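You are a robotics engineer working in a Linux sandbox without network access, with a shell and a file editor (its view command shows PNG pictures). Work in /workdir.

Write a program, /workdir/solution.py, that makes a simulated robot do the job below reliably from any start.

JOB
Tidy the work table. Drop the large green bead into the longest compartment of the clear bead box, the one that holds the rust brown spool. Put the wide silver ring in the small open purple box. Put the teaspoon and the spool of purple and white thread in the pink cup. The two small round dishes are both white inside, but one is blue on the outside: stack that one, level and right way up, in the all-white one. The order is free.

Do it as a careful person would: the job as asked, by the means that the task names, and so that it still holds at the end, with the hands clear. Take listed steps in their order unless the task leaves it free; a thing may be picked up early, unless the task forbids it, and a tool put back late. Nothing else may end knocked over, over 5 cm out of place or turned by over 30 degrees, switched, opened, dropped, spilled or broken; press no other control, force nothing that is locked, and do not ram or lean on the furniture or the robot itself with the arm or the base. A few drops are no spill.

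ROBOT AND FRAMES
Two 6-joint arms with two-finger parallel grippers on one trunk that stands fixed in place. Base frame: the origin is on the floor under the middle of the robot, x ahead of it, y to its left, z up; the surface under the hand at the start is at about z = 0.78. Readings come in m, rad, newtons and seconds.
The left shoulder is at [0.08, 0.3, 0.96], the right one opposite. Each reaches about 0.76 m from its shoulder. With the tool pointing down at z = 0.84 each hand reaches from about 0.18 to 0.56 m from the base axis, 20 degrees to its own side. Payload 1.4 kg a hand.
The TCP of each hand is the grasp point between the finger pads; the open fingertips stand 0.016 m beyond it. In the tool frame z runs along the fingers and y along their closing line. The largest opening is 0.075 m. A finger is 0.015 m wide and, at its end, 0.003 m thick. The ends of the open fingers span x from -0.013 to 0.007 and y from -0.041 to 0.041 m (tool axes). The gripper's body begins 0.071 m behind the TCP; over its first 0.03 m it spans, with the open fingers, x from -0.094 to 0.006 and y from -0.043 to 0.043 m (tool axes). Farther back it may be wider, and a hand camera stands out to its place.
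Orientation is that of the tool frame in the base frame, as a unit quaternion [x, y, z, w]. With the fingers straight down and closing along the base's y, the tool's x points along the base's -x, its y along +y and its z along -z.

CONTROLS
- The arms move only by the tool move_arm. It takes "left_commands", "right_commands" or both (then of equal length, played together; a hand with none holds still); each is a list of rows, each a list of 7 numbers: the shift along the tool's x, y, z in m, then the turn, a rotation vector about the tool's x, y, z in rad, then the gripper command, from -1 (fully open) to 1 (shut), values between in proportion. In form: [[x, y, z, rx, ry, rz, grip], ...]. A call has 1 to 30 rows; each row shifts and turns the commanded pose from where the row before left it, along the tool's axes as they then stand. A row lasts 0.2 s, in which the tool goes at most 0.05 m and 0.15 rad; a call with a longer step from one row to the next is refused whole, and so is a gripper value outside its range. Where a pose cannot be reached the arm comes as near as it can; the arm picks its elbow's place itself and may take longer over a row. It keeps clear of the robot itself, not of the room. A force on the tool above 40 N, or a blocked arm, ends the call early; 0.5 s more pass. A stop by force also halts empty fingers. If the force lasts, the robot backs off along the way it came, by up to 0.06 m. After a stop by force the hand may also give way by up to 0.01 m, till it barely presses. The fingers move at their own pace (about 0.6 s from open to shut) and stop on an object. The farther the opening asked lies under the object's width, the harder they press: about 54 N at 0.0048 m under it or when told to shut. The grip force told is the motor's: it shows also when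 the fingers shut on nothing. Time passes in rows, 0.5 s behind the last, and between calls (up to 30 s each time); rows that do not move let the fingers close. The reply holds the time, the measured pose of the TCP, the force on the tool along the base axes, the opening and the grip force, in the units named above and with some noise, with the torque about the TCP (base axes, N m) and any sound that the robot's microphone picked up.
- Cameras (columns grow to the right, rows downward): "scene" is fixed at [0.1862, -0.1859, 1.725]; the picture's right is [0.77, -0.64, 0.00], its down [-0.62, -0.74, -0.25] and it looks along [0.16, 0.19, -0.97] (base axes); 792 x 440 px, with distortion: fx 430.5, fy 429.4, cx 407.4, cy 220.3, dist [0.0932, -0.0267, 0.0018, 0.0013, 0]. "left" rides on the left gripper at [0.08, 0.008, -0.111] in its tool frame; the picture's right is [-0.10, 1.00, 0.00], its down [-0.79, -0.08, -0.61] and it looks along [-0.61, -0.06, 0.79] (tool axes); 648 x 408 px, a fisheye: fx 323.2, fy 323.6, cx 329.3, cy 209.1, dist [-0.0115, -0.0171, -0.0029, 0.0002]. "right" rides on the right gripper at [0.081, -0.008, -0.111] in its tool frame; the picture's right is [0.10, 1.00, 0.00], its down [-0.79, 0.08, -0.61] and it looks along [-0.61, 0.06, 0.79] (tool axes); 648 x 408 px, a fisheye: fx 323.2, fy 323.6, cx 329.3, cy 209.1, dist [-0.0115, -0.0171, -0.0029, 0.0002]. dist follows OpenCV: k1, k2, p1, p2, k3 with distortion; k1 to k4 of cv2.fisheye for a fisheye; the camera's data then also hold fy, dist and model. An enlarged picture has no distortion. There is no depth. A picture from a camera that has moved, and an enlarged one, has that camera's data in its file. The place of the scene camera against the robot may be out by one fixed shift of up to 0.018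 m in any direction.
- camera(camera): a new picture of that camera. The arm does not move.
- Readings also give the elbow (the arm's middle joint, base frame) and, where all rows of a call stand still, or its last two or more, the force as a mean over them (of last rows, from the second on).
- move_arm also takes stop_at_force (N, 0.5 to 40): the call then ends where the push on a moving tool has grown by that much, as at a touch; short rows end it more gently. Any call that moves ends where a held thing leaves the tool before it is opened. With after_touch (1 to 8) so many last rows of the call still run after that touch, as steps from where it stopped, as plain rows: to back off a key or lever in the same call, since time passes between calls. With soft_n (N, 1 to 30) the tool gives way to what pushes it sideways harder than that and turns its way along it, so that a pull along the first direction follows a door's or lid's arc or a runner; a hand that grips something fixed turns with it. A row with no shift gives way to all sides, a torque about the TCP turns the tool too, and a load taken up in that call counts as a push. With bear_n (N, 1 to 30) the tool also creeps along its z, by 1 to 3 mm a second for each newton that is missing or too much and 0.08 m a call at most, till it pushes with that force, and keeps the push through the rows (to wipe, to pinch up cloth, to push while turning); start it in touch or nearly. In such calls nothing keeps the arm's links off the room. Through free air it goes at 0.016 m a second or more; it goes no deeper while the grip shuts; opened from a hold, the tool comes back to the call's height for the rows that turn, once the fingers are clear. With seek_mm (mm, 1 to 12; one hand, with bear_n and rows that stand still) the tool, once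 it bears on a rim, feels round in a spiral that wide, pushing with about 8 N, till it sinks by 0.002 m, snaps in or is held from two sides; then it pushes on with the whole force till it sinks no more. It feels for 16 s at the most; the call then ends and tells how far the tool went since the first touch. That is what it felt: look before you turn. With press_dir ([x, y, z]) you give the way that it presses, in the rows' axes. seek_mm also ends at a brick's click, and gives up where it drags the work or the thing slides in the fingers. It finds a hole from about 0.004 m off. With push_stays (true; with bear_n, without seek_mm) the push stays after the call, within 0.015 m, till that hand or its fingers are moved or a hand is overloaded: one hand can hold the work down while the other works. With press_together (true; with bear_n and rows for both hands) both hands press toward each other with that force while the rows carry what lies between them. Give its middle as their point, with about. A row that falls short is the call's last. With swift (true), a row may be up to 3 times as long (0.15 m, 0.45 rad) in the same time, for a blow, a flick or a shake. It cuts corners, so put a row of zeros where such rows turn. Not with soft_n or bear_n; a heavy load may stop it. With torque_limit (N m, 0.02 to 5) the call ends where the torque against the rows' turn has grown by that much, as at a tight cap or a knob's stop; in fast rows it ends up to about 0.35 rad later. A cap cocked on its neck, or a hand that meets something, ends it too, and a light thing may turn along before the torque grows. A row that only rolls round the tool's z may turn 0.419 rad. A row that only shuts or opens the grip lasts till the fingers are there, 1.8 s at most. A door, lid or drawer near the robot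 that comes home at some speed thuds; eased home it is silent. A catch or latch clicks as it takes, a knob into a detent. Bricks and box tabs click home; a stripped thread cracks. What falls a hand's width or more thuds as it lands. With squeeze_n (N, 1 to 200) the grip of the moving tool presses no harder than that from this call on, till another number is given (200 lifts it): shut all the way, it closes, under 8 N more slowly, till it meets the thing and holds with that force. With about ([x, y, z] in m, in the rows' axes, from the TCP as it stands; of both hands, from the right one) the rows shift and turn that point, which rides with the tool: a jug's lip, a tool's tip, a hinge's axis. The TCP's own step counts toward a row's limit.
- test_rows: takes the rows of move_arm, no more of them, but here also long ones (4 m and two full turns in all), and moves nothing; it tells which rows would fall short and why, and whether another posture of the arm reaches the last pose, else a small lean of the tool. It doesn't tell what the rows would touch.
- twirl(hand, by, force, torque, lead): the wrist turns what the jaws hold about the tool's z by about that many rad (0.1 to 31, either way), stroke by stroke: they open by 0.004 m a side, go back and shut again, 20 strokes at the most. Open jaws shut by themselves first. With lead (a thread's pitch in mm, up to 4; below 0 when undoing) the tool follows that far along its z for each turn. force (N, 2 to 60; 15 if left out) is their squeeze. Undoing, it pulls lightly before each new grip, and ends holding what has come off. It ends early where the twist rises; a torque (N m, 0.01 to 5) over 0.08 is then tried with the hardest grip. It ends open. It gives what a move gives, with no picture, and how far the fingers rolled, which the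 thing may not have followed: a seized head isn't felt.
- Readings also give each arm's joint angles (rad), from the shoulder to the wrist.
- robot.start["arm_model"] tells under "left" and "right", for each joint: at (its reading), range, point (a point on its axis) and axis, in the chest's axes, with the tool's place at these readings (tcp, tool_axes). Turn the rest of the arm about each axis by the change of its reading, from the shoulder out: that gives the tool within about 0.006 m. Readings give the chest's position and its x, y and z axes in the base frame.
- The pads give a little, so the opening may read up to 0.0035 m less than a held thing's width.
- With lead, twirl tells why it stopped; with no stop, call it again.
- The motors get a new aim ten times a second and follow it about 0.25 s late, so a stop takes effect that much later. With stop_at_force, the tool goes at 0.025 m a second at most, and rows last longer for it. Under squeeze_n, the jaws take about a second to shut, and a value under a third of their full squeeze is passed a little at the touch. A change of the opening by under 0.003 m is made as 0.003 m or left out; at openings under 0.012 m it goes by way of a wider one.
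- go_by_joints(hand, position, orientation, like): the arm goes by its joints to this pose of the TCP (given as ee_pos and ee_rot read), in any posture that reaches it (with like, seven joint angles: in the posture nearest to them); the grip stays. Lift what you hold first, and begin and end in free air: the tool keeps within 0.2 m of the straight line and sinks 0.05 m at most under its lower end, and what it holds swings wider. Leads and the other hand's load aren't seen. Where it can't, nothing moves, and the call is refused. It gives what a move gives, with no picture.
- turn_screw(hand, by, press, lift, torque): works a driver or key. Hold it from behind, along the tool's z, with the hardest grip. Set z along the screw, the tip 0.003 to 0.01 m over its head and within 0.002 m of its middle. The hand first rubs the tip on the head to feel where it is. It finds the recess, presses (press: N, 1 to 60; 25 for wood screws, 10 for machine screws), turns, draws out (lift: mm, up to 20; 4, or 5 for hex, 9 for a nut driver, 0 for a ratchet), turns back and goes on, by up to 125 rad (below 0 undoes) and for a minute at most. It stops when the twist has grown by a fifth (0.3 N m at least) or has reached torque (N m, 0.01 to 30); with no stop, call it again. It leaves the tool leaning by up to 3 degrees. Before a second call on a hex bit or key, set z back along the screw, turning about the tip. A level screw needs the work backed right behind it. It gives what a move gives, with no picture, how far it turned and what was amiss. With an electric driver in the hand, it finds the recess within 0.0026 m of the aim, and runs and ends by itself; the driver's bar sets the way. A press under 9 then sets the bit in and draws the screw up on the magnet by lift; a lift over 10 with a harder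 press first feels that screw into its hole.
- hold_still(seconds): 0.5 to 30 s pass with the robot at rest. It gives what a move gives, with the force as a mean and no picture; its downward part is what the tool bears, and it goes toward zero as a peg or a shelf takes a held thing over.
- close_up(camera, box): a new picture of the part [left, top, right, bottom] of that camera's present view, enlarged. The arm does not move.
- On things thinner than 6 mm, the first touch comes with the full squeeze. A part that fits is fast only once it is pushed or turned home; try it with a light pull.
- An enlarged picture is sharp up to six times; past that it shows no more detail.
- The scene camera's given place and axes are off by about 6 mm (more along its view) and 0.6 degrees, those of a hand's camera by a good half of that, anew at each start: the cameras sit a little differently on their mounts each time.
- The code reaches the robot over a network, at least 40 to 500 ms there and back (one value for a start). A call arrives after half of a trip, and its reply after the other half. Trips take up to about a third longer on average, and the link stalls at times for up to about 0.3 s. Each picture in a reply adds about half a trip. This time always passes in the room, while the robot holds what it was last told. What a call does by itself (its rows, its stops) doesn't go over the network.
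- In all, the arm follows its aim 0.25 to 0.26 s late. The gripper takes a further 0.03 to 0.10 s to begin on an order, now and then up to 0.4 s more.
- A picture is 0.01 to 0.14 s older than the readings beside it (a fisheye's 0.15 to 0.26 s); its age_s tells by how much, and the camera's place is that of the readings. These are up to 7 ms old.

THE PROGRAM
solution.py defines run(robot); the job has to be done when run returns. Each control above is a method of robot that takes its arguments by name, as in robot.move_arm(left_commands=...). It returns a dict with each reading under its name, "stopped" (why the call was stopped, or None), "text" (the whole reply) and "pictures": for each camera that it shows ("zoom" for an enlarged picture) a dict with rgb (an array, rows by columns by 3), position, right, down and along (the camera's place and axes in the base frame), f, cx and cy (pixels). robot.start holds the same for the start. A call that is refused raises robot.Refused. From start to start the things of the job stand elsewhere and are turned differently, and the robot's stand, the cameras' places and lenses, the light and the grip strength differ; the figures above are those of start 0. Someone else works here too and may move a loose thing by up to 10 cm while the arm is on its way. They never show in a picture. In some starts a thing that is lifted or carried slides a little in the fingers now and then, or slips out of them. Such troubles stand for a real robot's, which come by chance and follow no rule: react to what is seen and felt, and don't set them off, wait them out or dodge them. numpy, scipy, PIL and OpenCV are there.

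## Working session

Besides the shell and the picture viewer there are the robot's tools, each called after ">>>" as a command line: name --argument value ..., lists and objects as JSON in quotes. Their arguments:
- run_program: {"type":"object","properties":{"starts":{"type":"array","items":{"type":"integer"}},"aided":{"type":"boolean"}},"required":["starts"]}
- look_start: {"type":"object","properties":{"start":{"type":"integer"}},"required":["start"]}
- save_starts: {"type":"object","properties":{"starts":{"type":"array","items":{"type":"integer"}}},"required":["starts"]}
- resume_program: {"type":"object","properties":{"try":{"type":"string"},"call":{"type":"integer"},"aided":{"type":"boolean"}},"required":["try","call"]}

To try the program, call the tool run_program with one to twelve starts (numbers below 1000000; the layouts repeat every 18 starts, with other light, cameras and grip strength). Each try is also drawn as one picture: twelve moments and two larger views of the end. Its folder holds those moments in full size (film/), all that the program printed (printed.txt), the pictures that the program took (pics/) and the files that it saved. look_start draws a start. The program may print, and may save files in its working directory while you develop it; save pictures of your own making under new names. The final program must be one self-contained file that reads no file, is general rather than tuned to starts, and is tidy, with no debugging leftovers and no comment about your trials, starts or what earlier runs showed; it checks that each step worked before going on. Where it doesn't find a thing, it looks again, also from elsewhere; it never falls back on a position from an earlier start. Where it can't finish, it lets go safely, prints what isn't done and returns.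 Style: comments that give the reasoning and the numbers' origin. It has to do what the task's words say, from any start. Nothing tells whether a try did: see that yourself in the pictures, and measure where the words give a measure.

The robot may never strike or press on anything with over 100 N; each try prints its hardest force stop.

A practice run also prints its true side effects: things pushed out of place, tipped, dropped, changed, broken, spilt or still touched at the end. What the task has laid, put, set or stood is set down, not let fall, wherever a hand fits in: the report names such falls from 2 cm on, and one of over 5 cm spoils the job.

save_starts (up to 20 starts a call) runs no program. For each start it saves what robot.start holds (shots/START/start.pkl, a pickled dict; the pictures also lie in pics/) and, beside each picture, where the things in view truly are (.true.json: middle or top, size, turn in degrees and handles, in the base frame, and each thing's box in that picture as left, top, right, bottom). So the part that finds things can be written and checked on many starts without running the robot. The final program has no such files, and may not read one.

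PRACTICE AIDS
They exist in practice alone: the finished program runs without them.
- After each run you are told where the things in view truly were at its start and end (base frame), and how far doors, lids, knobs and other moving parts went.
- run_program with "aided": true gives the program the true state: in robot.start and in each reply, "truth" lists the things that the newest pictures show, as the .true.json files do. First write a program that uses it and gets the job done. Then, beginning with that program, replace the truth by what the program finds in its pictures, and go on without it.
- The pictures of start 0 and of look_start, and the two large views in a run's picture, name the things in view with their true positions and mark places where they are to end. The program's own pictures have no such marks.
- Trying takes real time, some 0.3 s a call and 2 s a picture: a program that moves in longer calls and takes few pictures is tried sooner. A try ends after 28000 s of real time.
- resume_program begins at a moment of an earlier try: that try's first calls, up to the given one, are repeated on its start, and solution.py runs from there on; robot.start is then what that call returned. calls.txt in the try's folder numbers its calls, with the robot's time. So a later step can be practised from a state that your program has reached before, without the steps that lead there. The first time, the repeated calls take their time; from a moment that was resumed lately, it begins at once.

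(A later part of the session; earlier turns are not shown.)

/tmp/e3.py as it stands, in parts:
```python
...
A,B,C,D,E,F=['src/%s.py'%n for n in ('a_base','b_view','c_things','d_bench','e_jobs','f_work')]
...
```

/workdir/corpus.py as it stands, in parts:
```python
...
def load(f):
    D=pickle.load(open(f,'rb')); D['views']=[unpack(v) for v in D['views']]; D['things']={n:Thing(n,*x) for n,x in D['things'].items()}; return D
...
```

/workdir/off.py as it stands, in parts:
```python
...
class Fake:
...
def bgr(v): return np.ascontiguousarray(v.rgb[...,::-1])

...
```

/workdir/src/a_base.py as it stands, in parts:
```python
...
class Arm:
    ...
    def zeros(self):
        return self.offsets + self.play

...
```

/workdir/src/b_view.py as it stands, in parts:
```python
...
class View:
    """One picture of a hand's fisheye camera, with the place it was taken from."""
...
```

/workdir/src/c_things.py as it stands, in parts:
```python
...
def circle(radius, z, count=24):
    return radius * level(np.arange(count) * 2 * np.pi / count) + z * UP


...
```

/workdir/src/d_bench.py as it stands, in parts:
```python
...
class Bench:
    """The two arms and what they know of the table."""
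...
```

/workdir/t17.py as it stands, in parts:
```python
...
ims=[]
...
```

```bash
cd /workdir; grep -n "wood" src/a_base.py src/e_jobs.py src/f_work.py; sed -n 150,357p src/a_base.py
```

```text
src/a_base.py:5:grain of the wood. The same pictures show where the things stand. Each thing is
src/a_base.py:197:        self.wood = None            # the table's colour in this hand's camera
# camera's side runs straight at x = FINGER_FRONT, the other slants at 45 degrees.
FINGER = np.array([[TIP, -0.006, 0.003], [-0.013, -0.033, 0.007],
                   [-0.035, -0.053, 0.015], [-0.060, -0.097, 0.025]])
FINGER_FRONT = 0.006
# The rest of the hand as balls (x, y, z, radius): the rail, the motor, the camera.
HAND_BALLS = np.array(
    [[x, y, -0.076, 0.016] for x in (-0.082, -0.057, -0.033, -0.008) for y in (-0.03, 0.0, 0.03)]
    + [[-0.044, 0.0, z, 0.032] for z in (-0.105, -0.135)]
    + [[-0.084, 0.0, -0.1, 0.016], [0.02, 0.0, -0.122, 0.012], [0.05, 0.0, -0.122, 0.012],
       [0.087, 0.0, -0.12, 0.026]])


def finger_points(opening, side, depths):
    """Points round one finger's sections at these depths (tool axes)."""
    back = np.interp(-depths, -FINGER[:, 0], FINGER[:, 1])
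    thick = np.interp(-depths, -FINGER[:, 0], FINGER[:, 2])
    return np.concatenate([
        np.stack([back + (FINGER_FRONT - back) * a, side * (opening / 2 + thick * b), depths], -1)
        for a in (0.0, 0.33, 0.67, 1.0) for b in (0.0, 1.0)])


def finger_slices(opening):
    depths = np.linspace(TIP, -0.062, 9)
    return [finger_points(opening, side, depths[k:k + 2]) for side in (-1, 1) for k in range(8)]


# ------------------------------------------------------------------ moving

# How far each joint trails its command while it turns, measured on slow moves; the
# shoulder's figure is for each metre of reach, since its friction grows with its load.
TRAILING = np.array([0.0035, 0.029, 0.006, 0.006, 0.0055, 0.005])
STILL = np.zeros(6)


class Arm:
    """One arm. Poses given to it and read from it are true ones: the readings
    with the joints' zero errors taken out."""

    def __init__(self, robot, name, readings):
        self.robot, self.name, self.readings = robot, name, readings
        self.sign = 1 if name == "left" else -1
        self.kin = Kinematics(robot.start["arm_model"][name],
                              np.array(robot.start["chest position"]), self.sign)
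        self.offsets = np.zeros(6)  # true angles less read angles, on the whole
        self.play = np.zeros(6)     # what bending and backlash add to that just now
        self.grain = None           # the map of the table that tells the play
        self.mount = np.zeros(6)    # the camera's turn and shift on its mount, tool axes
        self.wood = None            # the table's colour in this hand's camera
        self.aim = self.read_angles  # where the joints are meant to be, as read
        self.sag = np.zeros(6)      # by how much the command has to lead them, friction apart
        self.command = self.aim     # the angles of the pose that was last commanded
        self.asked_opening = FULL_OPENING
        self.held = None            # the thing in the fingers, posed in tool axes
        self.taken_at = None        # the pose in which it was taken, and how it was held then
        self.way_back = []          # while the hand is down among things: the TCPs it came by
        self.ahead = []             # the postures that it is about to go through
        self.shunned = []           # postures that have not served, each with what its like costs from now on

    @property
    def zeros(self):
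        return self.offsets + self.play

    @property
    def read_angles(self):
        return np.array(self.readings[self.name + "_joint angles"])[Kinematics.JOINTS]

    @property
    def angles(self):
        return self.read_angles + self.zeros

    @property
    def intended(self):
        return self.aim + self.zeros

    @property
    def pose(self):
        return self.kin.pose(self.angles)

    @property
    def miss(self):
        """From the TCP to where it is meant to be."""
        return self.kin.pose(self.intended)[0] - self.pose[0]

    @property
    def held_up(self):
        """Whether it misses by more than friction leaves once that has been made good."""
        return np.linalg.norm(self.miss) > 0.007

    @property
    def opening(self):
        return self.readings[self.name + "_opening"]

    def carried(self):
        return self.held.out_of(*self.pose)

    def slack(self, q):
        return np.minimum(self.kin.slack(q), self.kin.slack(q - self.zeros))

    def dislike(self, postures):
        return sum(np.where(np.abs(postures - posture).max(-1) < 0.2, cost, 0) for posture, cost in self.shunned)

    def rows(self, tcps, axes):
        """Rows that lead the commanded pose through these poses."""
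        tcp, tool = self.kin.pose(self.command)
        tcps, axes = np.vstack([tcp, tcps]), np.concatenate([tool[None], axes])
        return (np.stack([np.diff(tcps, axis=0), turn_between(axes[:-1], axes[1:])], 1) @ axes[:-1]).reshape(-1, 6)

    def commands(self, rows):
        grip = float(np.clip(1 - 2 * self.asked_opening / FULL_OPENING, -1, 1))
        return {self.name + "_commands": [[*map(float, row), grip] for row in rows]}

    def allows(self, postures):
        """Whether the robot would go through these true postures; it has its own idea of keeping clear of itself."""
        rows = self.rows(*self.kin.pose(postures - self.zeros + self.sag))
        try:
            return "fall short" not in self.robot.test_rows(**self.commands(rows))["text"]
        except self.robot.Refused:
            return False

    def send(self, rows, **options):
        """Play rows; a stop or a row that falls short is a setback."""
        for first in range(0, len(rows), 30):
            try:
                reply = self.robot.move_arm(**self.commands(rows[first:first + 30]), **options)
            except self.robot.Refused as refusal:
                raise Setback(f"the {self.name} arm refused a move: {refusal}") from None
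            self.readings.update(reply)
            if reply["stopped"] or "out of reach" in reply["text"]:
                self.aim = self.command = self.read_angles      # the robot goes on from where the arm is
                raise Setback(f"the {self.name} arm was stopped: {reply['stopped'] or 'out of reach'}")

    def follow(self, path, speed=0.2, push=0.03):
        """Go through a row of true postures. The command leads each joint by its sag, and by
        its friction the way it has to turn. What is then missing is added to the sag, but
        push at most, since each millimetre of it presses a newton on anything in the way."""
        path = path - self.zeros
        last_leg = path[-1] - (self.read_angles if len(path) < 12 else path[-10])
        friction = TRAILING * [1, np.hypot(*(self.kin.pose(path[-1])[0] - self.kin.base)[:2]), 1, 1, 1, 1]
        trail = friction * np.clip(last_leg / 0.004, -1, 1)
        commanded = np.vstack([self.command, path + self.sag + trail])
        self.send([*self.rows(*paced(*self.kin.pose(commanded), speed)), STILL])    # the still row lets the arm arrive
        self.aim, self.command = path[-1], commanded[-1]
        missing = self.aim - self.read_angles
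        # A joint that was not asked to turn tells of its sag only if friction cannot explain the miss.
        unexplained = missing + trail - np.clip(missing + trail, -friction, friction)
        change = 0.8 * np.where(np.abs(last_leg) > 0.004, missing, unexplained)
        size = np.linalg.norm(self.kin.pose(self.aim + change)[0] - self.kin.pose(self.aim)[0])
        self.sag = self.sag + change * min(1, push / (size + 1e-9))

    def slide(self, tcp, axes=None, speed=0.06, push=0.008):
        """Go straight to a nearby pose."""
        start, start_axes = self.kin.pose(self.intended)
        swing = np.zeros(3) if axes is None else turn_between(start_axes, axes)
        count = int(max(np.linalg.norm(tcp - start) / 0.01, np.linalg.norm(swing) / 0.05)) + 2
        part = np.linspace(0, 1, count)[:, None]
        path = self.kin.solve(start + part * (tcp - start), turn(part * swing) @ start_axes)
        if self.slack(path[1:]).min() < min(-0.03, self.slack(self.intended)):
            raise Setback(f"the {self.name} arm cannot reach along its way")
        self.follow(path, speed, push)

    def advance(self, tcp, axes, speed=0.05):
        """Go on to a pose down among the things. Friction leaves the TCP up to a centimetre off, which
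        is made good; False if it stays off, since then something is in the way."""
        self.way_back.append(self.kin.pose(self.intended)[0])
        self.slide(tcp, axes, speed, 0.004)
        for close_enough in (0.002, 0.002, 0.004):
            if close_enough < np.linalg.norm(self.miss) < 0.012:
                self.follow(self.intended[None], push=0.003)
        return not self.held_up

    def come_out(self):
        while self.way_back:
            self.slide(self.way_back[-1])
            self.way_back.pop()

    def set_opening(self, opening, squeeze=200):
        self.asked_opening = opening
        self.send([STILL], squeeze_n=squeeze)

    def look(self):
        """A picture, placed by the table's grain. If that is not found in it, the hand may not have been at rest."""
        for pause in ([], [STILL] * 4):
            self.send(pause)
            view = View(self, self.robot.camera(camera=self.name)["pictures"][self.name])
            if self.grain is None or self.grain.locate(view):
                break
        self.play = view.play
        return view


def paced(tcps, axes, speed):
    """One pose for each row of a move at about speed (m/s) from the first of these poses through the rest."""
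    shifts, turns = np.diff(tcps, axis=0), turn_between(axes[:-1], axes[1:])
    # A row lasts 0.2 s and may turn by 0.15 rad; slow moves turn slowly too.
    cost = np.maximum(np.linalg.norm(shifts, axis=1) / (0.2 * speed), np.linalg.norm(turns, axis=1) / min(0.14, speed))
    marks = np.concatenate([[0], np.cumsum(cost + 1e-9)])
    steps = np.ones(int(np.ceil(marks[-1])) + (marks[-1] > 2))
    if marks[-1] > 2:               # half steps at both ends keep the soft arm from swinging
        steps[[0, -1]] = 0.5
    at = np.interp(np.cumsum(steps) / steps.sum() * marks[-1], marks, np.arange(len(marks)))
    k = np.minimum(at.astype(int), len(shifts) - 1)
    return tcps[k] + (at - k)[:, None] * shifts[k], turn((at - k)[:, None] * turns[k]) @ axes[k]


def joint_path(start, end):
    return np.linspace(start, end, int(np.abs(end - start).max() / 0.03) + 2)
```

```bash
cd /workdir; cat src/e_jobs.py
```

```text
# ------------------------------------------------------------------ the five jobs

HEADINGS = rad(np.arange(-180, 180, 15))
SLANTS = rad([-25, -10, 0, 8, 14, 20, 27, 34, 40])      # of the fingers along a long thing
LIFT = 0.07 * UP                    # enough for a dish that swings down in the fingers to come clear
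NO_PLACE = -1000.0                  # the score of a hold in which a thing cannot go into its goal


class Options:
    """Tool poses to choose from. Costs are reckoned in millimetres of lost clearance. The hand
    comes by the stops of way, and leaves to go; both are given as offsets from the pose."""

    def __init__(self, tcps, axes, cost, way=None, go=LIFT):
        self.tcps, self.axes, self.cost = tcps, axes, cost
        if way is None:     # down to a thing on the table: a look from far, one from just over it, a last stop
            way = [0.058 * UP - 0.05 * axes[..., 2], 0.036 * UP, 0.01 * UP]
        *self.way, self.go = (np.broadcast_to(offset, tcps.shape) for offset in (*way, go))

    def __getitem__(self, index):
        return Options(self.tcps[index], self.axes[index], self.cost[index],
                       [stop[index] for stop in self.way], self.go[index])

    def course(self, arm):
        """The postures at all stops of the way in, at the pose, and at the end of the way out."""
        return np.array([arm.kin.solve(self.tcps + offset, self.axes) for offset in (*self.way, 0, self.go)])


def pinch(points, axes, depth):
    """The TCPs that bring these points between the pads, with the fingers' lowest corner depth below."""
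    x, z = grid(np.arange(-0.03, 0.0061, 0.001), np.arange(TIP - 0.025, TIP + 1e-6, 0.001))
    pad = np.stack([x, 0 * x, z], -1)[x >= np.interp(-z, -FINGER[:, 0], FINGER[:, 1]) - 1e-6]
    heights = axes[:, 2] @ pad.T
    heights -= heights.min(1, keepdims=True) + depth
    weights = np.exp(-(heights / 0.0012) ** 2 - ((pad - [0, 0, TIP]) ** 2).sum(1) / 0.02 ** 2)
    return points - apply(axes, weights @ pad / weights.sum(1, keepdims=True))


def round_about(point, depth, cost_of_tilt):
    """Grasps from above of a thing that is round about the vertical through this point."""
    heading, tilt = grid(HEADINGS, rad([-24, -12, 0, 12, 24, 34, 42, 48]))
    axes = tool_axes(heading, tilt)
    return Options(pinch(point, axes, depth), axes, cost_of_tilt * np.abs(tilt))


def slanting(toward, camera, slant, aside):
    """Tool axes for a long thing that lies along toward: the fingers slant that way and lean
    aside round it; the camera is ahead of them (1) or behind them (-1)."""
    return turn(aside[:, None] * toward) @ tool_axes(heading_of(toward) + np.pi * (camera > 0), -camera * slant)


def lowered(held, axes, own_point, places, floor):
    """The TCPs that bring a point of the held thing over these places, and its lowest point to floor."""
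    tcps = places - axes @ held.at(own_point)
    tcps[:, 2] = floor - (axes[:, 2] @ held.at(held.shape.points).T).min(1)
    return tcps


def hanging(direction, heading, lean, aside):
    """Tool axes that point a direction of the tool's x-z plane down, with the fingers toward
    heading; its upper end then leans back toward the hand by lean, and sideways by aside."""
    tilt = np.arctan2(direction[0], direction[2])
    heading = heading + np.pi * (tilt < 0)
    return turn(aside[:, None] * level(heading)) @ tool_axes(heading, tilt - np.sign(tilt) * lean)


def room_in_cup(cup, points):
    """How far inside the cup's wall these points are; ample for those above its rim."""
    own = cup.own(points)
    inside = np.interp(own[..., 2], [CUP_FLOOR, CUP_HEIGHT], CUP_INSIDE) - np.hypot(own[..., 0], own[..., 1])
    return np.where(own[..., 2] < CUP_HEIGHT + 0.01, inside, 1.0).min(-1)


def slid(arm, views, shifts, swings, others):
    """The held thing as the views show it, if it has slid by about one of these shifts along itself and
    swung by about one of these angles round the pads. Across itself it cannot slide far and stay held."""
    thing, (tcp, axes) = arm.carried(), arm.pose
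    along, normal, pads = thing.axes[:, 0], axes[:, 1], tcp + TIP / 2 * axes[:, 2]
    guesses = [thing.moved(shift * along).swung(pads, swing * normal) for shift, swing in zip(*grid(shifts, swings))]
    ways = np.array([[*0.003 * along, 0, 0, 0], [*0.0004 * np.cross(normal, along), 0, 0, 0],
                     [*0.05 * np.cross(normal, thing.middle - pads), *0.05 * normal]])
    return best_fit(guesses, views, ways, others)


class Job:
    """One thing and where it goes."""
    name = goal = None
    opening = width = None      # fingers apart on the way in; least and most reading on the thing
    squeeze = 25                # newtons
    looks = 2                   # at so many stops of the way to the goal the hand looks
    watched = False             # whether the other hand then looks on from the side
    after = ()                  # what has to be in the goal first
    elevations = (1.4, 0.9, 0.9)    # of the looks that check the outcome

    def grasps(self, thing):
        raise NotImplementedError

    def places(self, bench, arm, held):
        raise NotImplementedError

    def least_score(self, bench):
        """With no better score for its place, the thing is rather laid out anew and taken again."""
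        return NO_PLACE

    def in_hand(self, bench, arm, view, beside):
        """The held thing as the hand's view and the views from beside show it; None if they do not."""
        return None

    def settled(self, bench):
        """The room that the thing takes up once it has been let go in its goal."""
        return bench.things[self.name]

    def spot(self, bench):
        """Where to look for the thing once it is in its goal."""
        return bench.things[self.goal].middle

    def sees_goal(self, bench, views):
        return bench.follow_up(self.goal, views)

    def resting(self, bench, views):
        """The thing as these views show it in its goal; None if it is not rightly there."""
        raise NotImplementedError


class BeadJob(Job):
    name, goal, opening, width = "bead", "bead box", 0.036, (0.009, 0.021)
    elevations = (1.4, 1.1, 1.1)

    def grasps(self, thing):
        return round_about(thing.middle, 0.006, 6)

    def places(self, bench, arm, held):
        """As deep in the free half of the compartment as the fingers fit. The box is far off, so the hand leans over
        its front rows, at worst nearly level and high up; but with one finger under the bead, that would stay on it."""
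        case = bench.things[self.goal]
        either_way = rad(np.arange(-60, 61, 15))
        heading, tilt, roll, along, fall = grid(either_way, rad(np.arange(25, 91, 5)), either_way,
                                                [0.045, 0.06], np.geomspace(0.02, 0.11, 15))
        axes = tool_axes(heading, tilt, roll)
        places = case.at(np.stack([along, np.full_like(along, CELL_Y), 0 * along], -1))
        tcps = lowered(held, axes, held.shape.middle, places, case.position[2] + 0.002 + fall)
        over = 0.045 * UP - 0.02 * axes[:, :, 2]
        side_by_side = np.abs(axes[:, 2, 1]) < 0.55     # the fingers close within 33 degrees of level
        return Options(tcps, axes, 300 * fall + 60 * np.abs(along - 0.06), [over, 0.35 * over], over)[side_by_side]

    def spot(self, bench):
        return bench.things[self.goal].at(np.array([0.06, CELL_Y, 0.01]))

    def resting(self, bench, views):
        """The walls hide it from some sides, so each view is tried by itself. Against the near wall it shows
        only through that, with a contrast of 0.2 to 0.3; but nothing else in there is green."""
        case = bench.things[self.goal]
        floor = case.at(np.array([0, CELL_Y, 0.002]))
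        half = np.abs(case.axes[:2, :2]) @ [CASE_HALF[0], CELL_HALF]
        low, high = floor[:2] - half, floor[:2] + half
        for view in views:
            for thing in candidates("pale bead", [view], low, high, lambda points: floor[2], [], 0.15):
                x, y, _ = case.own(thing.middle)
                if abs(y - CELL_Y) < CELL_HALF - 0.005 and abs(x) < CASE_HALF[0]:
                    return thing.named(self.name)
        return None


class RingJob(Job):
    name, goal, opening, width = "ring", "purple box", 0.047, (0.022, 0.032)

    def grasps(self, thing):
        # The ring is 6 mm high, so the fingertips go right down to the table.
        return round_about(thing.middle - 0.0015 * UP, 0.003, 10)

    def places(self, bench, arm, held):
        box = bench.things[self.goal]
        heading, tilt, roll, fall = grid(HEADINGS, rad([0, 12, 24, 34]), rad(np.arange(-180, 180, 45)),
                                         [0.005, 0.008, 0.012, 0.016])
        axes = tool_axes(heading, tilt, roll)
        slant = np.arccos(np.clip(axes[:, 2] @ held.axes[:, 2], -1, 1))
        tcps = lowered(held, axes, held.shape.middle, box.position, box.position[2] + BOX_FLOOR + fall)
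        return Options(tcps, axes, 1200 * fall + 10 * slant, [0.075 * UP, 0.03 * UP, 0.01 * UP])

    def resting(self, bench, views):
        box = bench.things[self.goal]
        floor = box.at(BOX_FLOOR * UP)
        for thing in candidates(self.name, views, floor[:2] - 0.04, floor[:2] + 0.04, lambda points: floor[2], []):
            if np.abs(box.own(thing.middle)[:2]).max() < 0.035:
                return thing
        return None


class DishJob(Job):
    """The dish is wider than the fingers open, so it is pinched by its wall, one finger in it and one under it."""
    name, goal, opening, width, squeeze = "blue dish", "white dish", 0.02, (0.007, 0.015), 45
    SLOPE = rad(42)

    def grasps(self, thing):
        heading, roll = grid(rad(np.arange(-180, 180, 7.5)), rad([-90, 90]))
        axes = thing.axes @ tool_axes(heading, np.pi / 2 - self.SLOPE, roll)
        rim, back = thing.at(0.0225 * UP - 0.0535 * level(heading)), -axes[:, :, 2]
        # The pads widen toward -x, so their middle is 4 mm that way. The thin lip gives no hold; from a centimetre
        # under it the wall reads 11 mm thick, most of it outside the rim's line, so the fingers keep 3.5 mm that way.
        tcps = rim + axes @ [0.004, 0, 0.014 - TIP] - 0.0035 * np.sign(axes[:, 2:, 1]) * axes[:, :, 1]
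        return Options(tcps, axes, 0 * heading, [0.07 * back + 0.04 * UP, 0.04 * back, 0.012 * back])

    def places(self, bench, arm, held):
        under = bench.things[self.goal]
        axes = turn(rad(np.arange(-180, 180, 7.5))[:, None] * UP) @ held.axes.T
        tcps = under.position + (NESTED + 0.003) * UP - axes @ held.position
        way = [LIFT + 0.015 * UP, 0.025 * UP, 0.01 * UP]
        return Options(tcps, axes, np.zeros(len(axes)), way, -0.06 * axes[:, :, 2])

    def in_hand(self, bench, arm, view, beside):
        """By its rim or, if it has swung down so far that the hand sees that edge on, by its blue outside."""
        dish, (tcp, axes) = fit_rim(arm.carried(), [view]), arm.pose
        if dish.contrast > RIM_SEEN:
            return dish
        as_taken, pads = arm.carried().named("dish's outside"), tcp + TIP / 2 * axes[:, 2]
        guesses = [as_taken.moved(out * axes[:, 2]).swung(pads, axes @ [down, aside, 0])
                   for down, aside, out in zip(*grid(rad(np.arange(-60, 61, 7.5)), rad([-20, 0, 20]), [0, 0.008]))]
        outside = best_fit(guesses, [view], ANY_WAY[:5], [])
        return outside.named(self.name) if outside.contrast > SURE and outside.seen > 0.4 else None

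    @staticmethod
    def stacked(rim, under):
        """Whether a rim is level, and as high as that of a dish in the one under it."""
        return (rim.contrast > RIM_SEEN and rim.axes[2, 2] > np.cos(rad(6))
                and abs(rim.position[2] - under.position[2] - NESTED) < 0.006)

    def sees_goal(self, bench, views):
        """The upper dish hides the lower one, so the stack is known by its rim's height."""
        under = bench.things[self.goal]
        old = under.position
        for rim in candidates(self.name, views, *strayed_from(old), lambda points: old[2] + NESTED, []):
            rim = fit_rim(rim, views)
            if self.stacked(rim, under):
                if np.linalg.norm((rim.position - old)[:2]) > 0.02:
                    bench.things[self.goal] = under.moved((rim.position - old) * [1, 1, 0])
                return True
        return bench.follow_up(self.goal, views)

    def resting(self, bench, views):
        under = bench.things[self.goal]
        dish = fit_rim(Thing(self.name, under.position + NESTED * UP, np.eye(3)), views)
        centred = np.linalg.norm((dish.position - under.position)[:2]) < 0.012
        return dish if centred and self.stacked(dish, under) else None


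class SpoolJob(Job):
    """The spool is longer than the cup is wide. It is taken near one end with the fingers slanting
    along it, so that it can be stood up in the cup without the hand lying flat."""
    name, goal, opening, width, watched = "spool", "cup", 0.056, (0.03, 0.042), True
    elevations = (1.0, 1.0, 1.0)    # from straight above one looks through its core

    def grasps(self, thing):
        if abs(thing.axes[2, 0]) > 0.7:     # it has come to stand on end
            return round_about(thing.middle + 0.031 * UP, 0.007, 0)
        end, from_middle, camera, slant, aside = grid([-1, 1], [0.0, 0.025, 0.031], [-1, 1], SLANTS,
                                                      rad([-20, -10, 0, 10, 20]))
        toward = end[:, None] * thing.axes[:, 0]        # from the fingers to the end that goes down
        axes = slanting(toward, camera, slant, aside)
        tcps = pinch(thing.middle - from_middle[:, None] * toward, axes, 0.010)
        cost = 10 * np.abs(aside) + 300 * np.abs(from_middle - 0.025) + 20 * np.maximum(0.3 - slant, 0)
        return Options(tcps, axes, cost)

    def places(self, bench, arm, held):
        cup = bench.things[self.goal]
        end = np.sign(held.axes[:, 0] @ (held.middle - [0, 0, TIP / 2]))
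        heading, lean, aside, fall = grid(HEADINGS, rad([-6, 0, 6, 12]), rad([-8, 0, 8]),
                                          [0.003, 0.007, 0.012, 0.018, 0.026, 0.035])
        axes = hanging(end * held.axes[:, 0], heading, lean, aside)
        foot = held.shape.middle + [end * SPOOL_HALF, 0, 0]
        tcps = lowered(held, axes, foot, cup.position, cup.position[2] + CUP_FLOOR + fall)
        room = room_in_cup(cup, in_base(tcps, axes, held.at(held.shape.points)))
        cost = 700 * fall + 30 * np.hypot(lean, aside) + 3000 * np.maximum(0.003 - room, 0)
        at_rim = (CUP_HEIGHT - CUP_FLOOR - fall)[:, None] * UP
        way = [at_rim + 0.03 * UP, at_rim + 0.008 * UP, at_rim - 0.016 * UP, 0.015 * UP]
        return Options(tcps, axes, cost, way)[room > 0]

    def least_score(self, bench):
        return NO_PLACE if self.name in bench.laid_anew else -16        # that of a fall of 2.5 cm

    def in_hand(self, bench, arm, view, beside):
        # It is still above the cup, so what is seen of the cup bounds it.
        spool = slid(arm, [view, *beside[-1:]], [-0.012, 0, 0.012], rad(np.arange(-40, 41, 5)),
                     bench.besides(self.name, self.goal))
        return spool if spool.match > FAIR else None

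    def resting(self, bench, views):
        """Its top stands out of the cup; its foot is as nearly under that as the wall allows."""
        cup = bench.things[self.goal]
        guesses = [Thing("spool's top", cup.at(np.array([x, y, CUP_FLOOR + 2 * SPOOL_HALF])), np.eye(3))
                   for x, y in zip(*grid(*[np.arange(-0.03, 0.031, 0.0075)] * 2))]
        top = best_fit(guesses, views, ANY_WAY[:3], [])
        x, y, z = cup.own(top.position)
        if top.contrast < FAIR or np.hypot(x, y) > 0.036 or not 0.085 < z < 0.11:
            return None
        foot = cup.at(np.array([x, y, 0]) * min(1, 0.007 / (np.hypot(x, y) + 1e-9)) + CUP_FLOOR * UP)
        along = unit(top.position - foot)
        axes = turn(heading_of(along) * UP) @ turn([0, -np.arcsin(along[2]), 0])
        return Thing(self.name, top.position - axes @ [SPOOL_HALF, 0, SPOOL_RADIUS], axes)


class SpoonJob(Job):
    """The spoon goes in bowl first beside the spool, and is held slantwise like it.
    It would tip the light cup if that were empty."""
    name, goal, opening, width, watched, looks = "spoon", "cup", 0.028, (0.002, 0.013), True, 4
    after = ("spool",)
    elevations = ()     # upright it mirrors all round it; only the watching hand, to which it is a change, can tell it
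    POINT = np.array([0.07, 0, 0.011])      # the bowl's tip

    def grasps(self, thing):
        along, camera, slant, aside = grid([-0.018, -0.026, -0.034], [-1, 1], SLANTS, rad([-10, -5, 0, 5, 10]))
        axes = slanting(thing.axes[:, 0], camera, slant, aside)
        points = thing.at(np.stack([along, 0 * along, np.full_like(along, 0.005)], -1))
        # The handle is thin and low, so the fingertips are aimed 2 mm into the table, by which the arm may be out;
        # when the hand leans, the lower one is.
        higher = self.opening / 2 * np.abs(np.sin(aside)) - 0.002
        # The more the pads lean, the sooner they roll the flat handle onto its edge.
        cost = 30 * np.abs(aside) - 150 * along + 20 * np.maximum(0.1 - slant, 0)
        return Options(pinch(points, axes, 0.005) + higher[:, None] * UP, axes, cost)

    def places(self, bench, arm, held):
        """The bowl goes down by the wall, beyond the spool (side 1) or on the hand's side of it."""
        cup, spool = bench.things[self.goal], bench.things["spool"]
        heading, lean, side, fall = grid(HEADINGS, rad([-10, -5, 0, 5, 10, 15]), [-1, 1], [0.012, 0.018, 0.026, 0.035])
        axes = hanging(held.axes[:, 0], heading, lean, 0 * lean)
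        outward = side[:, None] * level(heading)
        # The bowl is 9 mm deep, and its middle 23 mm from its tip.
        radius = np.interp(CUP_FLOOR + fall + 0.023, [CUP_FLOOR, CUP_HEIGHT], CUP_INSIDE) - 0.009
        tcps = lowered(held, axes, np.array([0.047, 0, 0.007]), cup.position + radius[:, None] * outward,
                       cup.position[2] + CUP_FLOOR + fall)
        # Where the spool leans, and where the handle would push its top aside, is the worse side.
        leans = outward @ (spool.middle + np.sign(spool.axes[2, 0]) * SPOOL_HALF * spool.axes[:, 0] - cup.position)
        pushed = np.maximum(leans + SPOOL_RADIUS - radius + 0.06 * np.tan(side * lean), 0)
        cost = 400 * fall + 3 * (side < 0) + 500 * (leans + pushed)
        # The other hand has to see it between the pads from their side, which it cannot do from far round the cup.
        cost += 14 * np.maximum(0.6 - np.abs(axes[:, :2, 1] @ unit((cup.position - bench.other(arm).kin.base)[:2])), 0)
        # The point passes the spool's top far out, and only then, just over the rim, comes inward.
        off_middle = ((tcps + axes @ held.at(self.POINT) - cup.position) * outward).sum(1)
        out = (CUP_INSIDE[1] - 0.005 - off_middle)[:, None] * outward
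        at_rim = (CUP_HEIGHT - CUP_FLOOR - fall)[:, None] * UP
        over, back = at_rim + 0.04 * UP + out, -level(heading)
        # The first two stops are off to the side, so that the watching hand sees what lies behind the spoon.
        way = [over + 0.05 * back, over + 0.025 * back, over,
               at_rim + 0.008 * UP + out, at_rim - 0.002 * UP + 0.5 * out, 0.5 * at_rim]
        return Options(tcps, axes, cost, way, 0.06 * UP - 0.03 * axes[:, :, 2])

    def in_hand(self, bench, arm, view, beside):
        if len(beside) < 3:
            return None
        spoon = slid(arm, beside[-1:], [-0.014, -0.007, 0, 0.007, 0.014], rad(np.arange(-45, 46, 2.5)),
                     bench.besides(self.name))
        return spoon if spoon.contrast > 0.3 else None

    def settled(self, bench):
        return bench.things[self.goal].named("standing spoon")

    def resting(self, bench, views):
        """By its handle: a streak of change that runs out from the outline of cup and spool, mostly by 25 to 50 mm.
        If the spoon has jogged the cup, that is a change too, both where it stood and where it stands."""
        spoon, spool = self.settled(bench), bench.things["spool"]
        cups = [place.at(CUP_HULL * [1.1, 1.1, 1]) for place in (bench.things[self.name], spoon)]
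        for view in views:
            away = distance_transform_edt(~view.covered([*cups, spool.at(spool.shape.points)]))
            changed = (view.colour("silver") > 0.7) & view.clear & view.covered([spoon.at(spoon.shape.points)])
            streaks = cv2.connectedComponents((changed & (away > 0)).astype(np.uint8))[1]
            length = away[np.isin(streaks, streaks[away < 3]) & (streaks > 0)].max(initial=0)
            if length / view.focal[0] * np.linalg.norm(spoon.middle - view.position) > 0.01:
                return spoon
        return None


# Small things first; the spool before the spoon, which then fills the gap that is left.
JOBS = [BeadJob(), RingJob(), DishJob(), SpoolJob(), SpoonJob()]


# ------------------------------------------------------------------ choosing poses

def rate(bench, arm, options, opening, skip=(), held=None, held_skip=(), least_slack=0.04):
    """A score for each option: room round the hand and in the joints, less its cost."""
    course = options.course(arm)
    slack = arm.slack(course).min(0)
    ease = np.interp(slack, [0.02, 0.04, 0.22], [-2.0, 1.0, 5.5])
    plain = np.where(slack > least_slack, ease - options.cost - arm.dislike(course[0]), -np.inf)
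    scores = np.full(len(plain), -np.inf)
    order = np.argsort(-plain)[:np.isfinite(plain).sum()]
    for first in range(0, len(order), 300):
        some = order[first:first + 300]
        if plain[some[0]] < scores.max() - 8:   # the rest could hardly catch up
            break
        fingers, rest = np.full(len(some), 0.008), np.full(len(some), 0.025)
        for q in np.roll(course[::-1], -1, axis=0):     # the pose itself first, as it rules out the most
            now = bench.clearances(arm, q[some], opening, skip)
            fingers, rest = np.minimum(fingers, now[0]), np.minimum(rest, now[1])
            if held is not None:
                rest = np.minimum(rest, 0.006 + bench.load_clearance(arm, held, q[some], held_skip) * 4)
            keep = (fingers > 0.0015) & (rest > 0.004)
            some, fingers, rest = some[keep], fingers[keep], rest[keep]
            if not len(some):
                break
        scores[some] = plain[some] + 1200 * (fingers - 0.008) + 500 * (rest - 0.025)
    return scores


def plan_place(bench, arm, job, held, stop=None):
    """Score and best pose to let go in. If the hand is at a stop of its way there, it would rather stay on that way."""
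    options = job.places(bench, arm, held)
    if stop is not None:
        tcp, axes = arm.pose
        options.cost = (options.cost + 12 * np.linalg.norm(turn_between(axes, options.axes), axis=1)
                        + 200 * np.linalg.norm(options.tcps + options.way[stop] - tcp, axis=1))
    # The dish's lower finger has to go right down to the other dish's wall.
    skip = (job.name, job.goal) if isinstance(job, DishJob) else (job.name,)
    # A real hold is a millimetre or two off the planned one, which should not rule out the planned place.
    least_slack, leeway = (0.02, 3) if held is arm.held else (0.04, 0)
    scores = rate(bench, arm, options, job.width[1] + 0.006, skip, held, (job.name, job.goal, *job.after), least_slack)
    least = job.least_score(bench) - leeway if stop is None else NO_PLACE
    return (scores.max(), options[scores.argmax()]) if (scores > least).any() else (-np.inf, None)


def plan_grasp(bench, job):
    """Score, arm and grasp that do best for both taking the thing and putting it down. The score
    is minus infinity if the grasp only serves to lay the thing out anew."""
    thing, best, plan = bench.things[job.name], -np.inf, (-np.inf, None, None)
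    options = job.grasps(thing)
    for arm in bench.arms:
        scores, tried = rate(bench, arm, options, job.opening, (job.name,)), []
        for k in np.argsort(-scores):
            if scores[k] + 6 <= best or len(tried) == 24:       # no place scores over 6
                break
            held = thing.into(options.tcps[k], options.axes[k])
            # Grasps that hold the thing alike would be put down alike.
            mark = np.append(held.axes[:, 0 if thing.shape.period else 2] * thing.shape.radius, held.middle)
            if all(np.linalg.norm(mark - earlier) > 0.004 for earlier in tried):
                tried.append(mark)
                place = plan_place(bench, arm, job, held)[0]
                total = scores[k] + max(place, job.least_score(bench) - 15)     # the detour has its own risks
                if total > best:
                    best, plan = total, (scores[k] + place, arm, options[k])
    return plan


def plan_laying(bench, arm, job):
    """A pose in which to lay the held thing down again: where it was taken or, if it cannot be
    taken to its goal from there, on free table nearby and turned so that it can."""
    def prospect(option):
        bench.things[job.name] = held.out_of(option.tcps, option.axes)
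        score = plan_grasp(bench, job)[0]
        del bench.things[job.name]
        return score

    tcp, axes, held = arm.taken_at
    back = Options(tcp[None], axes[None], np.zeros(1), [LIFT])[0]
    if np.isfinite(prospect(back)):
        return back
    x, y, swing = grid(*[np.arange(-0.16, 0.161, 0.04)] * 2, rad(np.arange(-180, 180, 30)))
    tcps = tcp + np.stack([x, y, np.full_like(x, TABLE - bench.ground(held.out_of(tcp, axes).middle))], -1)
    turned = turn(swing[:, None] * UP) @ axes
    points = in_base(tcps, turned, held.at(held.shape.points))
    room = np.minimum(bench.distance(points, give=0.1), TRUNK(points) - 0.04).min(1)
    options = Options(tcps, turned, 20 * np.hypot(x, y) - 200 * np.minimum(room, 0.07), [LIFT])
    fitting = (room > 0.025) & (bench.ground(points).max(1) == TABLE) & bench.surely_table(points).all(1)
    scores = np.full(len(x), -np.inf)
    scores[fitting] = rate(bench, arm, options[fitting], job.opening)
    # The best spot for each way of turning it; the first with a good prospect will do.
    spots = [np.where(swing == angle, scores, -np.inf).argmax() for angle in np.unique(swing[np.isfinite(scores)])]
    best, plan = -np.inf, back
    for k in sorted(spots, key=lambda k: -scores[k]):
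        if best < -8 and (score := prospect(options[k])) > best:
            best, plan = score, options[k]
    return plan
```

```bash
cd /workdir; cat src/f_work.py; cat off.py
```

```text
# ------------------------------------------------------------------ taking and putting

def holds(arm):
    return arm.opening > 0.0008     # shut on nothing the fingers read zero


def check_grip(arm):
    if not holds(arm):
        raise Setback(f"the {arm.held.name} has left the fingers")


def approach(bench, arm, option):
    """Travel to the first stop of the way in. False if the robot would not go the whole course."""
    course = option.course(arm)
    return bench.travel(arm, course[0], course[1:])


def come_to(bench, job):
    """Bring an open hand to the first stop of its way to the job's thing. Returns the arm, the grasp,
    and the thing as it was planned for; from there all is seen to stand as the plan has it."""
    for _ in range(8):
        bench.park(*bench.arms)
        _, arm, grasp = plan_grasp(bench, job)
        if grasp is None:
            raise Setback(f"no hand can take the {job.name} where it lies")
        before = dict(bench.things)
        arm.set_opening(job.opening)
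        if approach(bench, arm, grasp):
            views = [arm.look()]
            bench.notice_changes(views)
            if bench.in_sight(job.name, views) and all(apart(before[key], bench.things[key]) < 0.01 for key in before):
                return arm, grasp, before[job.name]
    raise Setback(f"no hand gets to the {job.name}")


def take(bench, job):
    """Take the job's thing and lift it. Returns the arm that holds it."""
    def aim():      # the grasp moves along with the thing
        now = bench.things[job.name]
        swing = now.axes @ planned.axes.T
        if np.linalg.norm(turn_between(planned.axes, now.axes)) > 0.3 or apart(planned, now) > 0.015:
            raise Setback(f"the {job.name} is not where it was")
        return now.middle + swing @ (grasp.tcps - planned.middle), swing @ grasp.axes

    arm, grasp, planned = come_to(bench, job)
    # Should this go fail, the next is rather made in another way; the more so, the oftener it has.
    arm.shunned.append((arm.intended, 4 + arm.dislike(arm.intended)))
    for deeper in (0.0, 0.003):
        tcp, axes = aim()
        arm.advance(tcp + grasp.way[1], axes, 0.07)
        if not bench.follow_up(job.name, [arm.look()]):
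            raise Setback(f"the {job.name} is not where it was")
        tcp, axes = aim()
        # The last centimetre is slow, since the fingertips may meet the hard table at its end.
        legs = (grasp.way[1], 0.04), (grasp.way[2], 0.04), (deeper * axes[:, 2], 0.015)
        if not all(arm.advance(tcp + offset, axes, speed) for offset, speed in legs):
            raise Setback(f"something is in the way to the {job.name}")
        arm.set_opening(0.0, job.squeeze)
        if job.width[0] < arm.opening < job.width[1]:
            break
        arm.set_opening(job.opening)            # at best they have caught its edge
        arm.come_out()
    else:
        raise Setback(f"the fingers have not closed on the {job.name}")
    # Closing centres the thing between the pads; along them it is where the hand has got to.
    arm.held = bench.things.pop(job.name).into(tcp + axes @ ((arm.pose[0] - tcp) @ axes * [1, 0, 1]), axes)
    arm.taken_at, arm.way_back = (tcp, axes, arm.held), [tcp + grasp.go]
    arm.come_out()
    check_grip(arm)
    return arm


def post_watcher(bench, arm, point):
    """A hand's own camera sees a long thing end on, so the other hand comes to look at this point from
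    the side, from where it leaves the first one room to go on. Returns its view, in a list, if it can."""
    watcher, ahead = bench.other(arm), arm.pose[1][:, 2]
    for _ in range(3):
        views = bench.look_at(point, 0.6, [watcher], [ahead, -ahead])
        if not views or arm.allows(np.array(arm.ahead)):
            return views
        watcher.shunned.append((watcher.intended, np.inf))
    bench.park(watcher)
    return []


def look_on(bench, watcher, beside):
    """Add a view of the watching hand to its earlier ones. It has not moved, so bare metal shows as a change."""
    beside.append(bench.look(watcher))
    if len(beside) > 2:
        beside[-1].take_changes_for("silver", beside[:2])


def close_in(bench, arm, job, place, beside):
    """At the first stops of the way to the goal, see how the goal stands and how the thing is held,
    and mend the plan. Returns the place, or None if the hand has to come anew."""
    for stop in range(job.looks):
        if stop and not arm.advance(place.tcps + place.way[stop], place.axes):
            return None
        check_grip(arm)
        view = arm.look()
        if beside:
            look_on(bench, bench.other(arm), beside)
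        elif job.watched and not stop:
            beside += post_watcher(bench, arm, bench.things[job.goal].position + 0.11 * UP)
        was = arm.carried()
        arm.held = (job.in_hand(bench, arm, view, beside) or was).into(*arm.pose)
        bench.notice_changes([view, *beside[-1:]])
        if not stop and not bench.in_sight(job.goal, [view, *beside]):
            return None
        place = plan_place(bench, arm, job, arm.held, stop)[1]
        # At the last stop the thing is too near its goal for more than a small correction.
        if place is None or stop == job.looks - 1 and apart(was, arm.carried()) > 0.012:
            return None
        tcp = place.tcps + place.way[stop]
        if np.linalg.norm(tcp - arm.pose[0]) > 0.03 or np.linalg.norm(turn_between(arm.pose[1], place.axes)) > 0.6:
            return None                 # too far to go there straight
        if not arm.advance(tcp, place.axes):
            return None
    return place


def put(bench, arm, job):
    """Carry the held thing to its goal and set it down. Returns the watching hand's view of the outcome, if any."""
    hindered = False
    for _ in range(8):
        arm.come_out()
        bench.park(bench.other(arm))
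        place, beside = plan_place(bench, arm, job, arm.held)[1], []
        if place is None:
            break
        if not approach(bench, arm, place):
            continue
        first, place = arm.intended, close_in(bench, arm, job, place, beside)
        arm.shunned.append((first, 2))
        if place and all(arm.advance(place.tcps + offset, place.axes, 0.04) for offset in place.way[job.looks:]):
            arm.advance(place.tcps, place.axes, 0.03)       # if it stops short here, it rests already
            check_grip(arm)
            let_go(bench, arm, place.tcps + place.go)
            bench.things[job.name] = job.settled(bench)
            if len(beside) > 2:     # back where the watching hand first saw it, the hand is no change
                arm.slide(place.tcps + place.way[0])
                look_on(bench, bench.other(arm), beside)
                return beside[-1:]
            return []
        if arm.way_back and arm.held_up:
            if hindered:
                raise Setback(f"something is in the way into the {job.goal}")
            hindered = True
    raise Setback(f"the {job.name} cannot be put down as it is held")


def let_go(bench, arm, way_out):
    thing = arm.carried()       # freed of its load the hand springs up by some millimetres
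    arm.set_opening(arm.opening + 0.009)
    bench.things[thing.name], arm.held, arm.way_back = thing, None, [way_out]
    arm.come_out()


def lay_down(bench, arm):
    """Set the held thing down on a spot from which it can be taken anew, or else right under the hand."""
    bench.park(bench.other(arm))
    job = next(job for job in JOBS if job.name == arm.held.name)
    any(approach(bench, arm, plan_laying(bench, arm, job)) for _ in range(3))
    bench.laid_anew.add(job.name)
    arm.held = (job.in_hand(bench, arm, arm.look(), []) or arm.carried()).into(*arm.pose)
    (tcp, axes), thing = arm.kin.pose(arm.intended), arm.carried()
    drop = thing.at(thing.shape.points)[:, 2].min() - bench.ground(thing.middle) - 0.002
    for rest in (0.04, 0.025, 0.01, 0.0):
        if rest < drop and not arm.advance(tcp - (drop - rest) * UP, axes):
            break
    let_go(bench, arm, arm.pose[0] - 0.04 * axes[:, 2] + 0.02 * UP)


def clear_hands(bench):
    """Take the hands out from among the things, empty, and park them."""
    for _ in range(3):
        try:
            for arm in bench.arms:
                if arm.held:
                    arm.send([STILL] * 3)           # lets the fingers shut if the thing is gone
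                    if not holds(arm):
                        bench.things[arm.held.name], arm.held = arm.carried(), None
                if not arm.held and arm.asked_opening == 0:
                    arm.set_opening(arm.opening + 0.012)
                arm.come_out()
                if arm.held:
                    lay_down(bench, arm)
            bench.park(*bench.arms)
            return
        except MISHAPS as setback:
            print(f"Setback: {setback}.")


def is_done(bench, job, beside=()):
    """Whether the job's thing rests in its goal, by the watching hand's view or by looks from two or three sides."""
    for views in itertools.chain([beside] if beside else [], bench.look_round(job.spot(bench), job.elevations)):
        thing = job.resting(bench, views) if job.sees_goal(bench, views) else None
        if thing is not None:
            bench.things[job.name], bench.inside[job.name] = thing, job.goal
            return True
    return False


def do(bench, job, amiss):
    """Up to five goes at one job, given what was amiss with it before.
    Returns what still is, or None once it is seen to be done."""
    if any(name not in bench.inside for name in job.after):
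        return f"it has to go in after the {job.after[0]}"
    for arm in bench.arms:
        arm.shunned = []
    for _ in range(5):
        try:
            if job.goal not in bench.things and not bench.find_again(job.goal):
                return f"the {job.goal} is nowhere to be seen"
            if amiss and job.goal == "cup" and bench.cup_has_fallen():
                return "the cup has been knocked over"
            if amiss or job.name not in bench.things:
                found = bench.find_again(job.name)
                # It may have fallen into its goal, or have lain there unseen.
                if not found or np.linalg.norm((bench.things[job.name].middle - job.spot(bench))[:2]) < 0.07:
                    if is_done(bench, job):
                        return None
                if not found:
                    return "it is nowhere to be seen"
            if is_done(bench, job, put(bench, take(bench, job), job)):
                return None
            amiss = f"it is not seen to rest in the {job.goal}"
        except MISHAPS as setback:
            amiss = str(setback)
        print(f"Setback with the {job.name}: {amiss}.")
        clear_hands(bench)
    return amiss


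def run(robot):
    bench, amiss = Bench(robot), {}
    try:
        bench.survey()
        for name in sorted({name for job in JOBS for name in (job.name, job.goal)} - set(bench.things)):
            bench.find_again(name)      # before any hand goes down, since it could be in the way
        for job in 2 * JOBS:            # what fails at first gets a second turn
            if job.name not in bench.inside:
                amiss[job] = do(bench, job, amiss.get(job))
    except MISHAPS as setback:
        print(f"Setback: {setback}.")
    clear_hands(bench)
    for job in JOBS:
        if job.name in bench.inside:
            print(f"The {job.name} is in the {job.goal}.")
        else:
            reason = amiss.get(job, "the work broke off")
            print(f"Not done, or not seen to be: the {job.name} in the {job.goal}; {reason}.")
"""offline: load a logged run and rebuild arms/views"""
import pickle, glob, sys, time, cv2, numpy as np
from mont import mont
def source():
    return ''.join(open(f).read() for f in sorted(glob.glob('/workdir/src/[a-j]_*.py')))
exec(compile(source(),'sol','exec'))
NAMES={'large green ceramic bead':'bead','wide silver ring':'ring','flat bracelet box':'box','long cell of the bead box':'cell','bead spoon':'spoon','weighing cup':'cup','spool of purple and white waxed thread':'spool','dish for finished pieces':'blue','trinket dish':'white'}
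class Fake:
    class Refused(Exception): pass
    def __init__(s,st): s.start=st
def truth_of(r):
    t=r.get('truth') or []
    if isinstance(t,dict): t=t.get('things',t)
    return {NAMES.get(k['name'],k['name']):k for k in t}
def load_run(d,limit=None):
    log=pickle.load(open(d+'/log.pkl','rb')); rd=dict(log[0][3]); rb=Fake(log[0][3])
    arms={n:Arm(rb,n,rd) for n in('left','right')}; views=[]; T=truth_of(log[0][3])
    files=sorted((f for f in glob.glob(d+'/pics/*.png') if not f.split('/')[-1].startswith('000') and not f.endswith('scene.png') and not f.endswith('zoom.png')),key=lambda f:int(f.split('/')[-1].split('_')[0]))
    k=0
    for name,n,kw,r in log[1:]:
        if name=='note': continue
        if name=='camera':
            c=kw['camera']
            if c=='scene': continue
            p=dict(r['pictures'][c]); p['rgb']=cv2.imread(files[k])[...,::-1].copy()
            v=View(arms[c],p); v.file=files[k]; v.n=n; k+=1; T.update(truth_of(r)); v.truth=dict(T); views.append(v)
            if limit and k>=limit: break
        elif name in('move_arm','hold_still'): rd.update(r)
    return log,list(arms.values()),views,T
def pos(t): return np.array(t.get('centre') or t['top'])
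def bgr(v): return np.ascontiguousarray(v.rgb[...,::-1])

def calibrated(d):
    import os
    log,arms,views,T=load_run(d,22); f=d+'/cal.pkl'
    if not os.path.exists(f):
        calibrate(arms,views); pickle.dump(([(a.offsets,a.mount,a.kin.shift) for a in arms],[v.play for v in views]),open(f,'wb'))
    A,P=pickle.load(open(f,'rb'))
    for a,x in zip(arms,A): a.offsets,a.mount,a.kin.shift=x
    for v,p in zip(views,P): v.play=p; v.place()
    return log,arms,views,T
PAL=dict(wood=(60,110,140),white=(255,255,255),green=(0,255,0),pink=(190,160,255),mat=(160,0,160),rust=(0,60,255),purple=(200,0,80),spool=(255,200,0),navy=(255,0,0),yellow=(0,255,255),black=(40,40,40))
def classpic(v):
    return (np.clip(sum(v.colour(k)[...,None]*np.float32(c) for k,c in PAL.items()),0,255)*v.clear[...,None]).astype(np.uint8)

TN={'bead':'bead','ring':'ring','purple box':'box','cup':'cup','spool':'spool','spoon':'spoon','white dish':'white','blue dish':'blue','bead box':'cell'}
def err(th,T):
    t=T[TN[th.name]]; p=th.at(np.array([0,CELL_Y,0])) if th.name=='bead box' else th.middle
    e=(p-pos(t))*1000; e[2]=(th.position[2]-(t['foot_top_z'][0] if 'foot_top_z' in t else .784))*1000
    P=th.shape.period; dy=np.degrees((heading_of(th.axes[:,0])-rad(t['yaw'])+P/2)%P-P/2) if P else 0
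    return '(%.1f %.1f %.1f|%.0f c%.2f s%.2f)'%(*e,dy,th.contrast,th.seen)
def draw(v,things,im=None):
    im=bgr(v) if im is None else im
    for th in things:
        for c in th.shape.layers:
            for s_,o in th.outlines(v,c): cv2.polylines(im,[np.round(o*8).astype(np.int32)],True,(0,0,255),1,cv2.LINE_AA,3)
    return im

def bench_of(d):
    log,arms,views,T=calibrated(d); B=Bench(arms[0].robot); B.arms=arms
    for a in arms:
        q=posture(a,*PARKED); a.aim=q-a.zeros; a.readings[a.name+'_joint angles']=np.insert(a.aim,2,0)
    B.take_stock(views)
    return B,views,T
def clutter_pic(B):
    h=(B.clutter<0).sum(2); im=cv2.applyColorMap((h*20).clip(0,255).astype(np.uint8),cv2.COLORMAP_JET); im[h==0]=255
    im=cv2.resize(im,None,fx=6,fy=6,interpolation=cv2.INTER_NEAREST)
    for th in B.things.values():
        p=(th.at(th.shape.points)[:,:2]-REACH_LOW)/VOXEL*6+3; cv2.polylines(im,[cv2.convexHull(p[:,::-1].astype(np.int32))],True,(0,0,0))
    return im

def replay(d,first=22,only=None):
    """bench with the run's calibration; views[k] (k = picture number p) carry .things/.held/.truth as they were"""
    log=pickle.load(open(d+'/log.pkl','rb')); S=pickle.load(open(d+'/bench.pkl','rb')); B=Bench(Fake(log[0][3])); rd=B.arms[0].readings
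    arms={a.name:a for a in B.arms}
    for a,x in zip(B.arms,S['cal']): a.offsets,a.mount,a.kin.shift=x
    B.mat,B.scale=[mkslab(x) for x in S.get('slabs',(None,None))]; B.clutter=S['clutter']; B.things={n:Thing(n,*v) for n,v in S['things'].items()}
    files=sorted((f for f in glob.glob(d+'/pics/*.png') if not f.split('/')[-1].startswith('000') and not f.endswith('scene.png') and not f.endswith('zoom.png')),key=lambda f:int(f.split('/')[-1].split('_')[0]))
    k=0; views={}; T=truth_of(log[0][3]); st=None
    for name,n,kw,r in log[1:]:
        if name=='note':
            if r[0]=='state': st=r[1]
            if r[0]=='play' and k in views:
                v=views[k]; v.play=r[1]; v.place(); v.arm.play=r[1]; v.held={x[0]:Thing(*x).out_of(*arms[a].pose) for a,x in st['held'].items()}
            if r[0]=='play': arms[c].play=r[1]
        elif name=='camera':
            c=kw['camera']; T.update(truth_of(r)); k+=1
            if (k>first and (only is None or k in only)) or arms[c].wood is None:
                p=dict(r['pictures'][c]); p['rgb']=cv2.imread(files[k-1])[...,::-1].copy()
                v=View(arms[c],p); v.file=files[k-1]; v.n=n; v.k=k; v.truth=dict(T)
                v.things={n:Thing(n,*x) for n,x in st['things'].items()}
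                v.held={x[0]:Thing(*x).out_of(*arms[a].pose) for a,x in st['held'].items()}
                v.held_own={x[0]:(arms[a],arms[a].pose,Thing(*x)) for a,x in st['held'].items()}
                v.readings=dict(rd)
                if k>first: views[k]=v
        elif name in('move_arm','hold_still'): rd.update(r)
    return B,views
def crop(im,c,h=100,s=2):
    x,y=map(int,c); im=cv2.copyMakeBorder(im,h,h,h,h,0); x=min(max(x,0),im.shape[1]-2*h); y=min(max(y,0),im.shape[0]-2*h)
    return cv2.resize(im[y:y+2*h,x:x+2*h],None,fx=s,fy=s,interpolation=cv2.INTER_CUBIC)

def mkslab(x):
    if x is None: return None
    s=Slab.__new__(Slab); s.__dict__.update(x); return s

def parked_bench(d):
    B,V=replay(d,0,[])
    for a in B.arms:
        a.play=np.zeros(6); q=posture(a,*PARKED); a.aim=a.command=q-a.zeros; a.readings[a.name+'_joint angles']=np.insert(a.aim,2,0)
    B.first_things=list(B.things.values())
    return B
```

```bash
cd /workdir; cat > t66.py <<'E'
from fake import *
st=pickle.load(open('shots/440/start.pkl','rb')); B=Bench(Fake(st)); ims=[]
for a in B.arms:
    v=View(a,st['pictures'][a.name]); im=bgr(v)
    disc=np.zeros((408,648),np.uint8); cv2.circle(disc,(329,209),300,1,-1)
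    m=cv2.erode((~v.clear&(disc>0)).astype(np.uint8),np.ones((25,25),np.uint8))
    cv2.drawContours(im,cv2.findContours(m,cv2.RETR_LIST,cv2.CHAIN_APPROX_NONE)[0],-1,(0,0,255),1); ims.append(im); print(m.sum(),np.percentile(v.rgb[m>0],[10,50,90],axis=0))
cv2.imwrite('/tmp/s.png',np.hstack(ims))
E
python3 t66.py
```

```text
61009 [[ 27.  34.  39.]
 [ 53.  62.  72.]
 [166. 173. 211.]]
60621 [[ 35.  37.  41.]
 [ 57.  65.  70.]
 [168. 174. 187.]]
```

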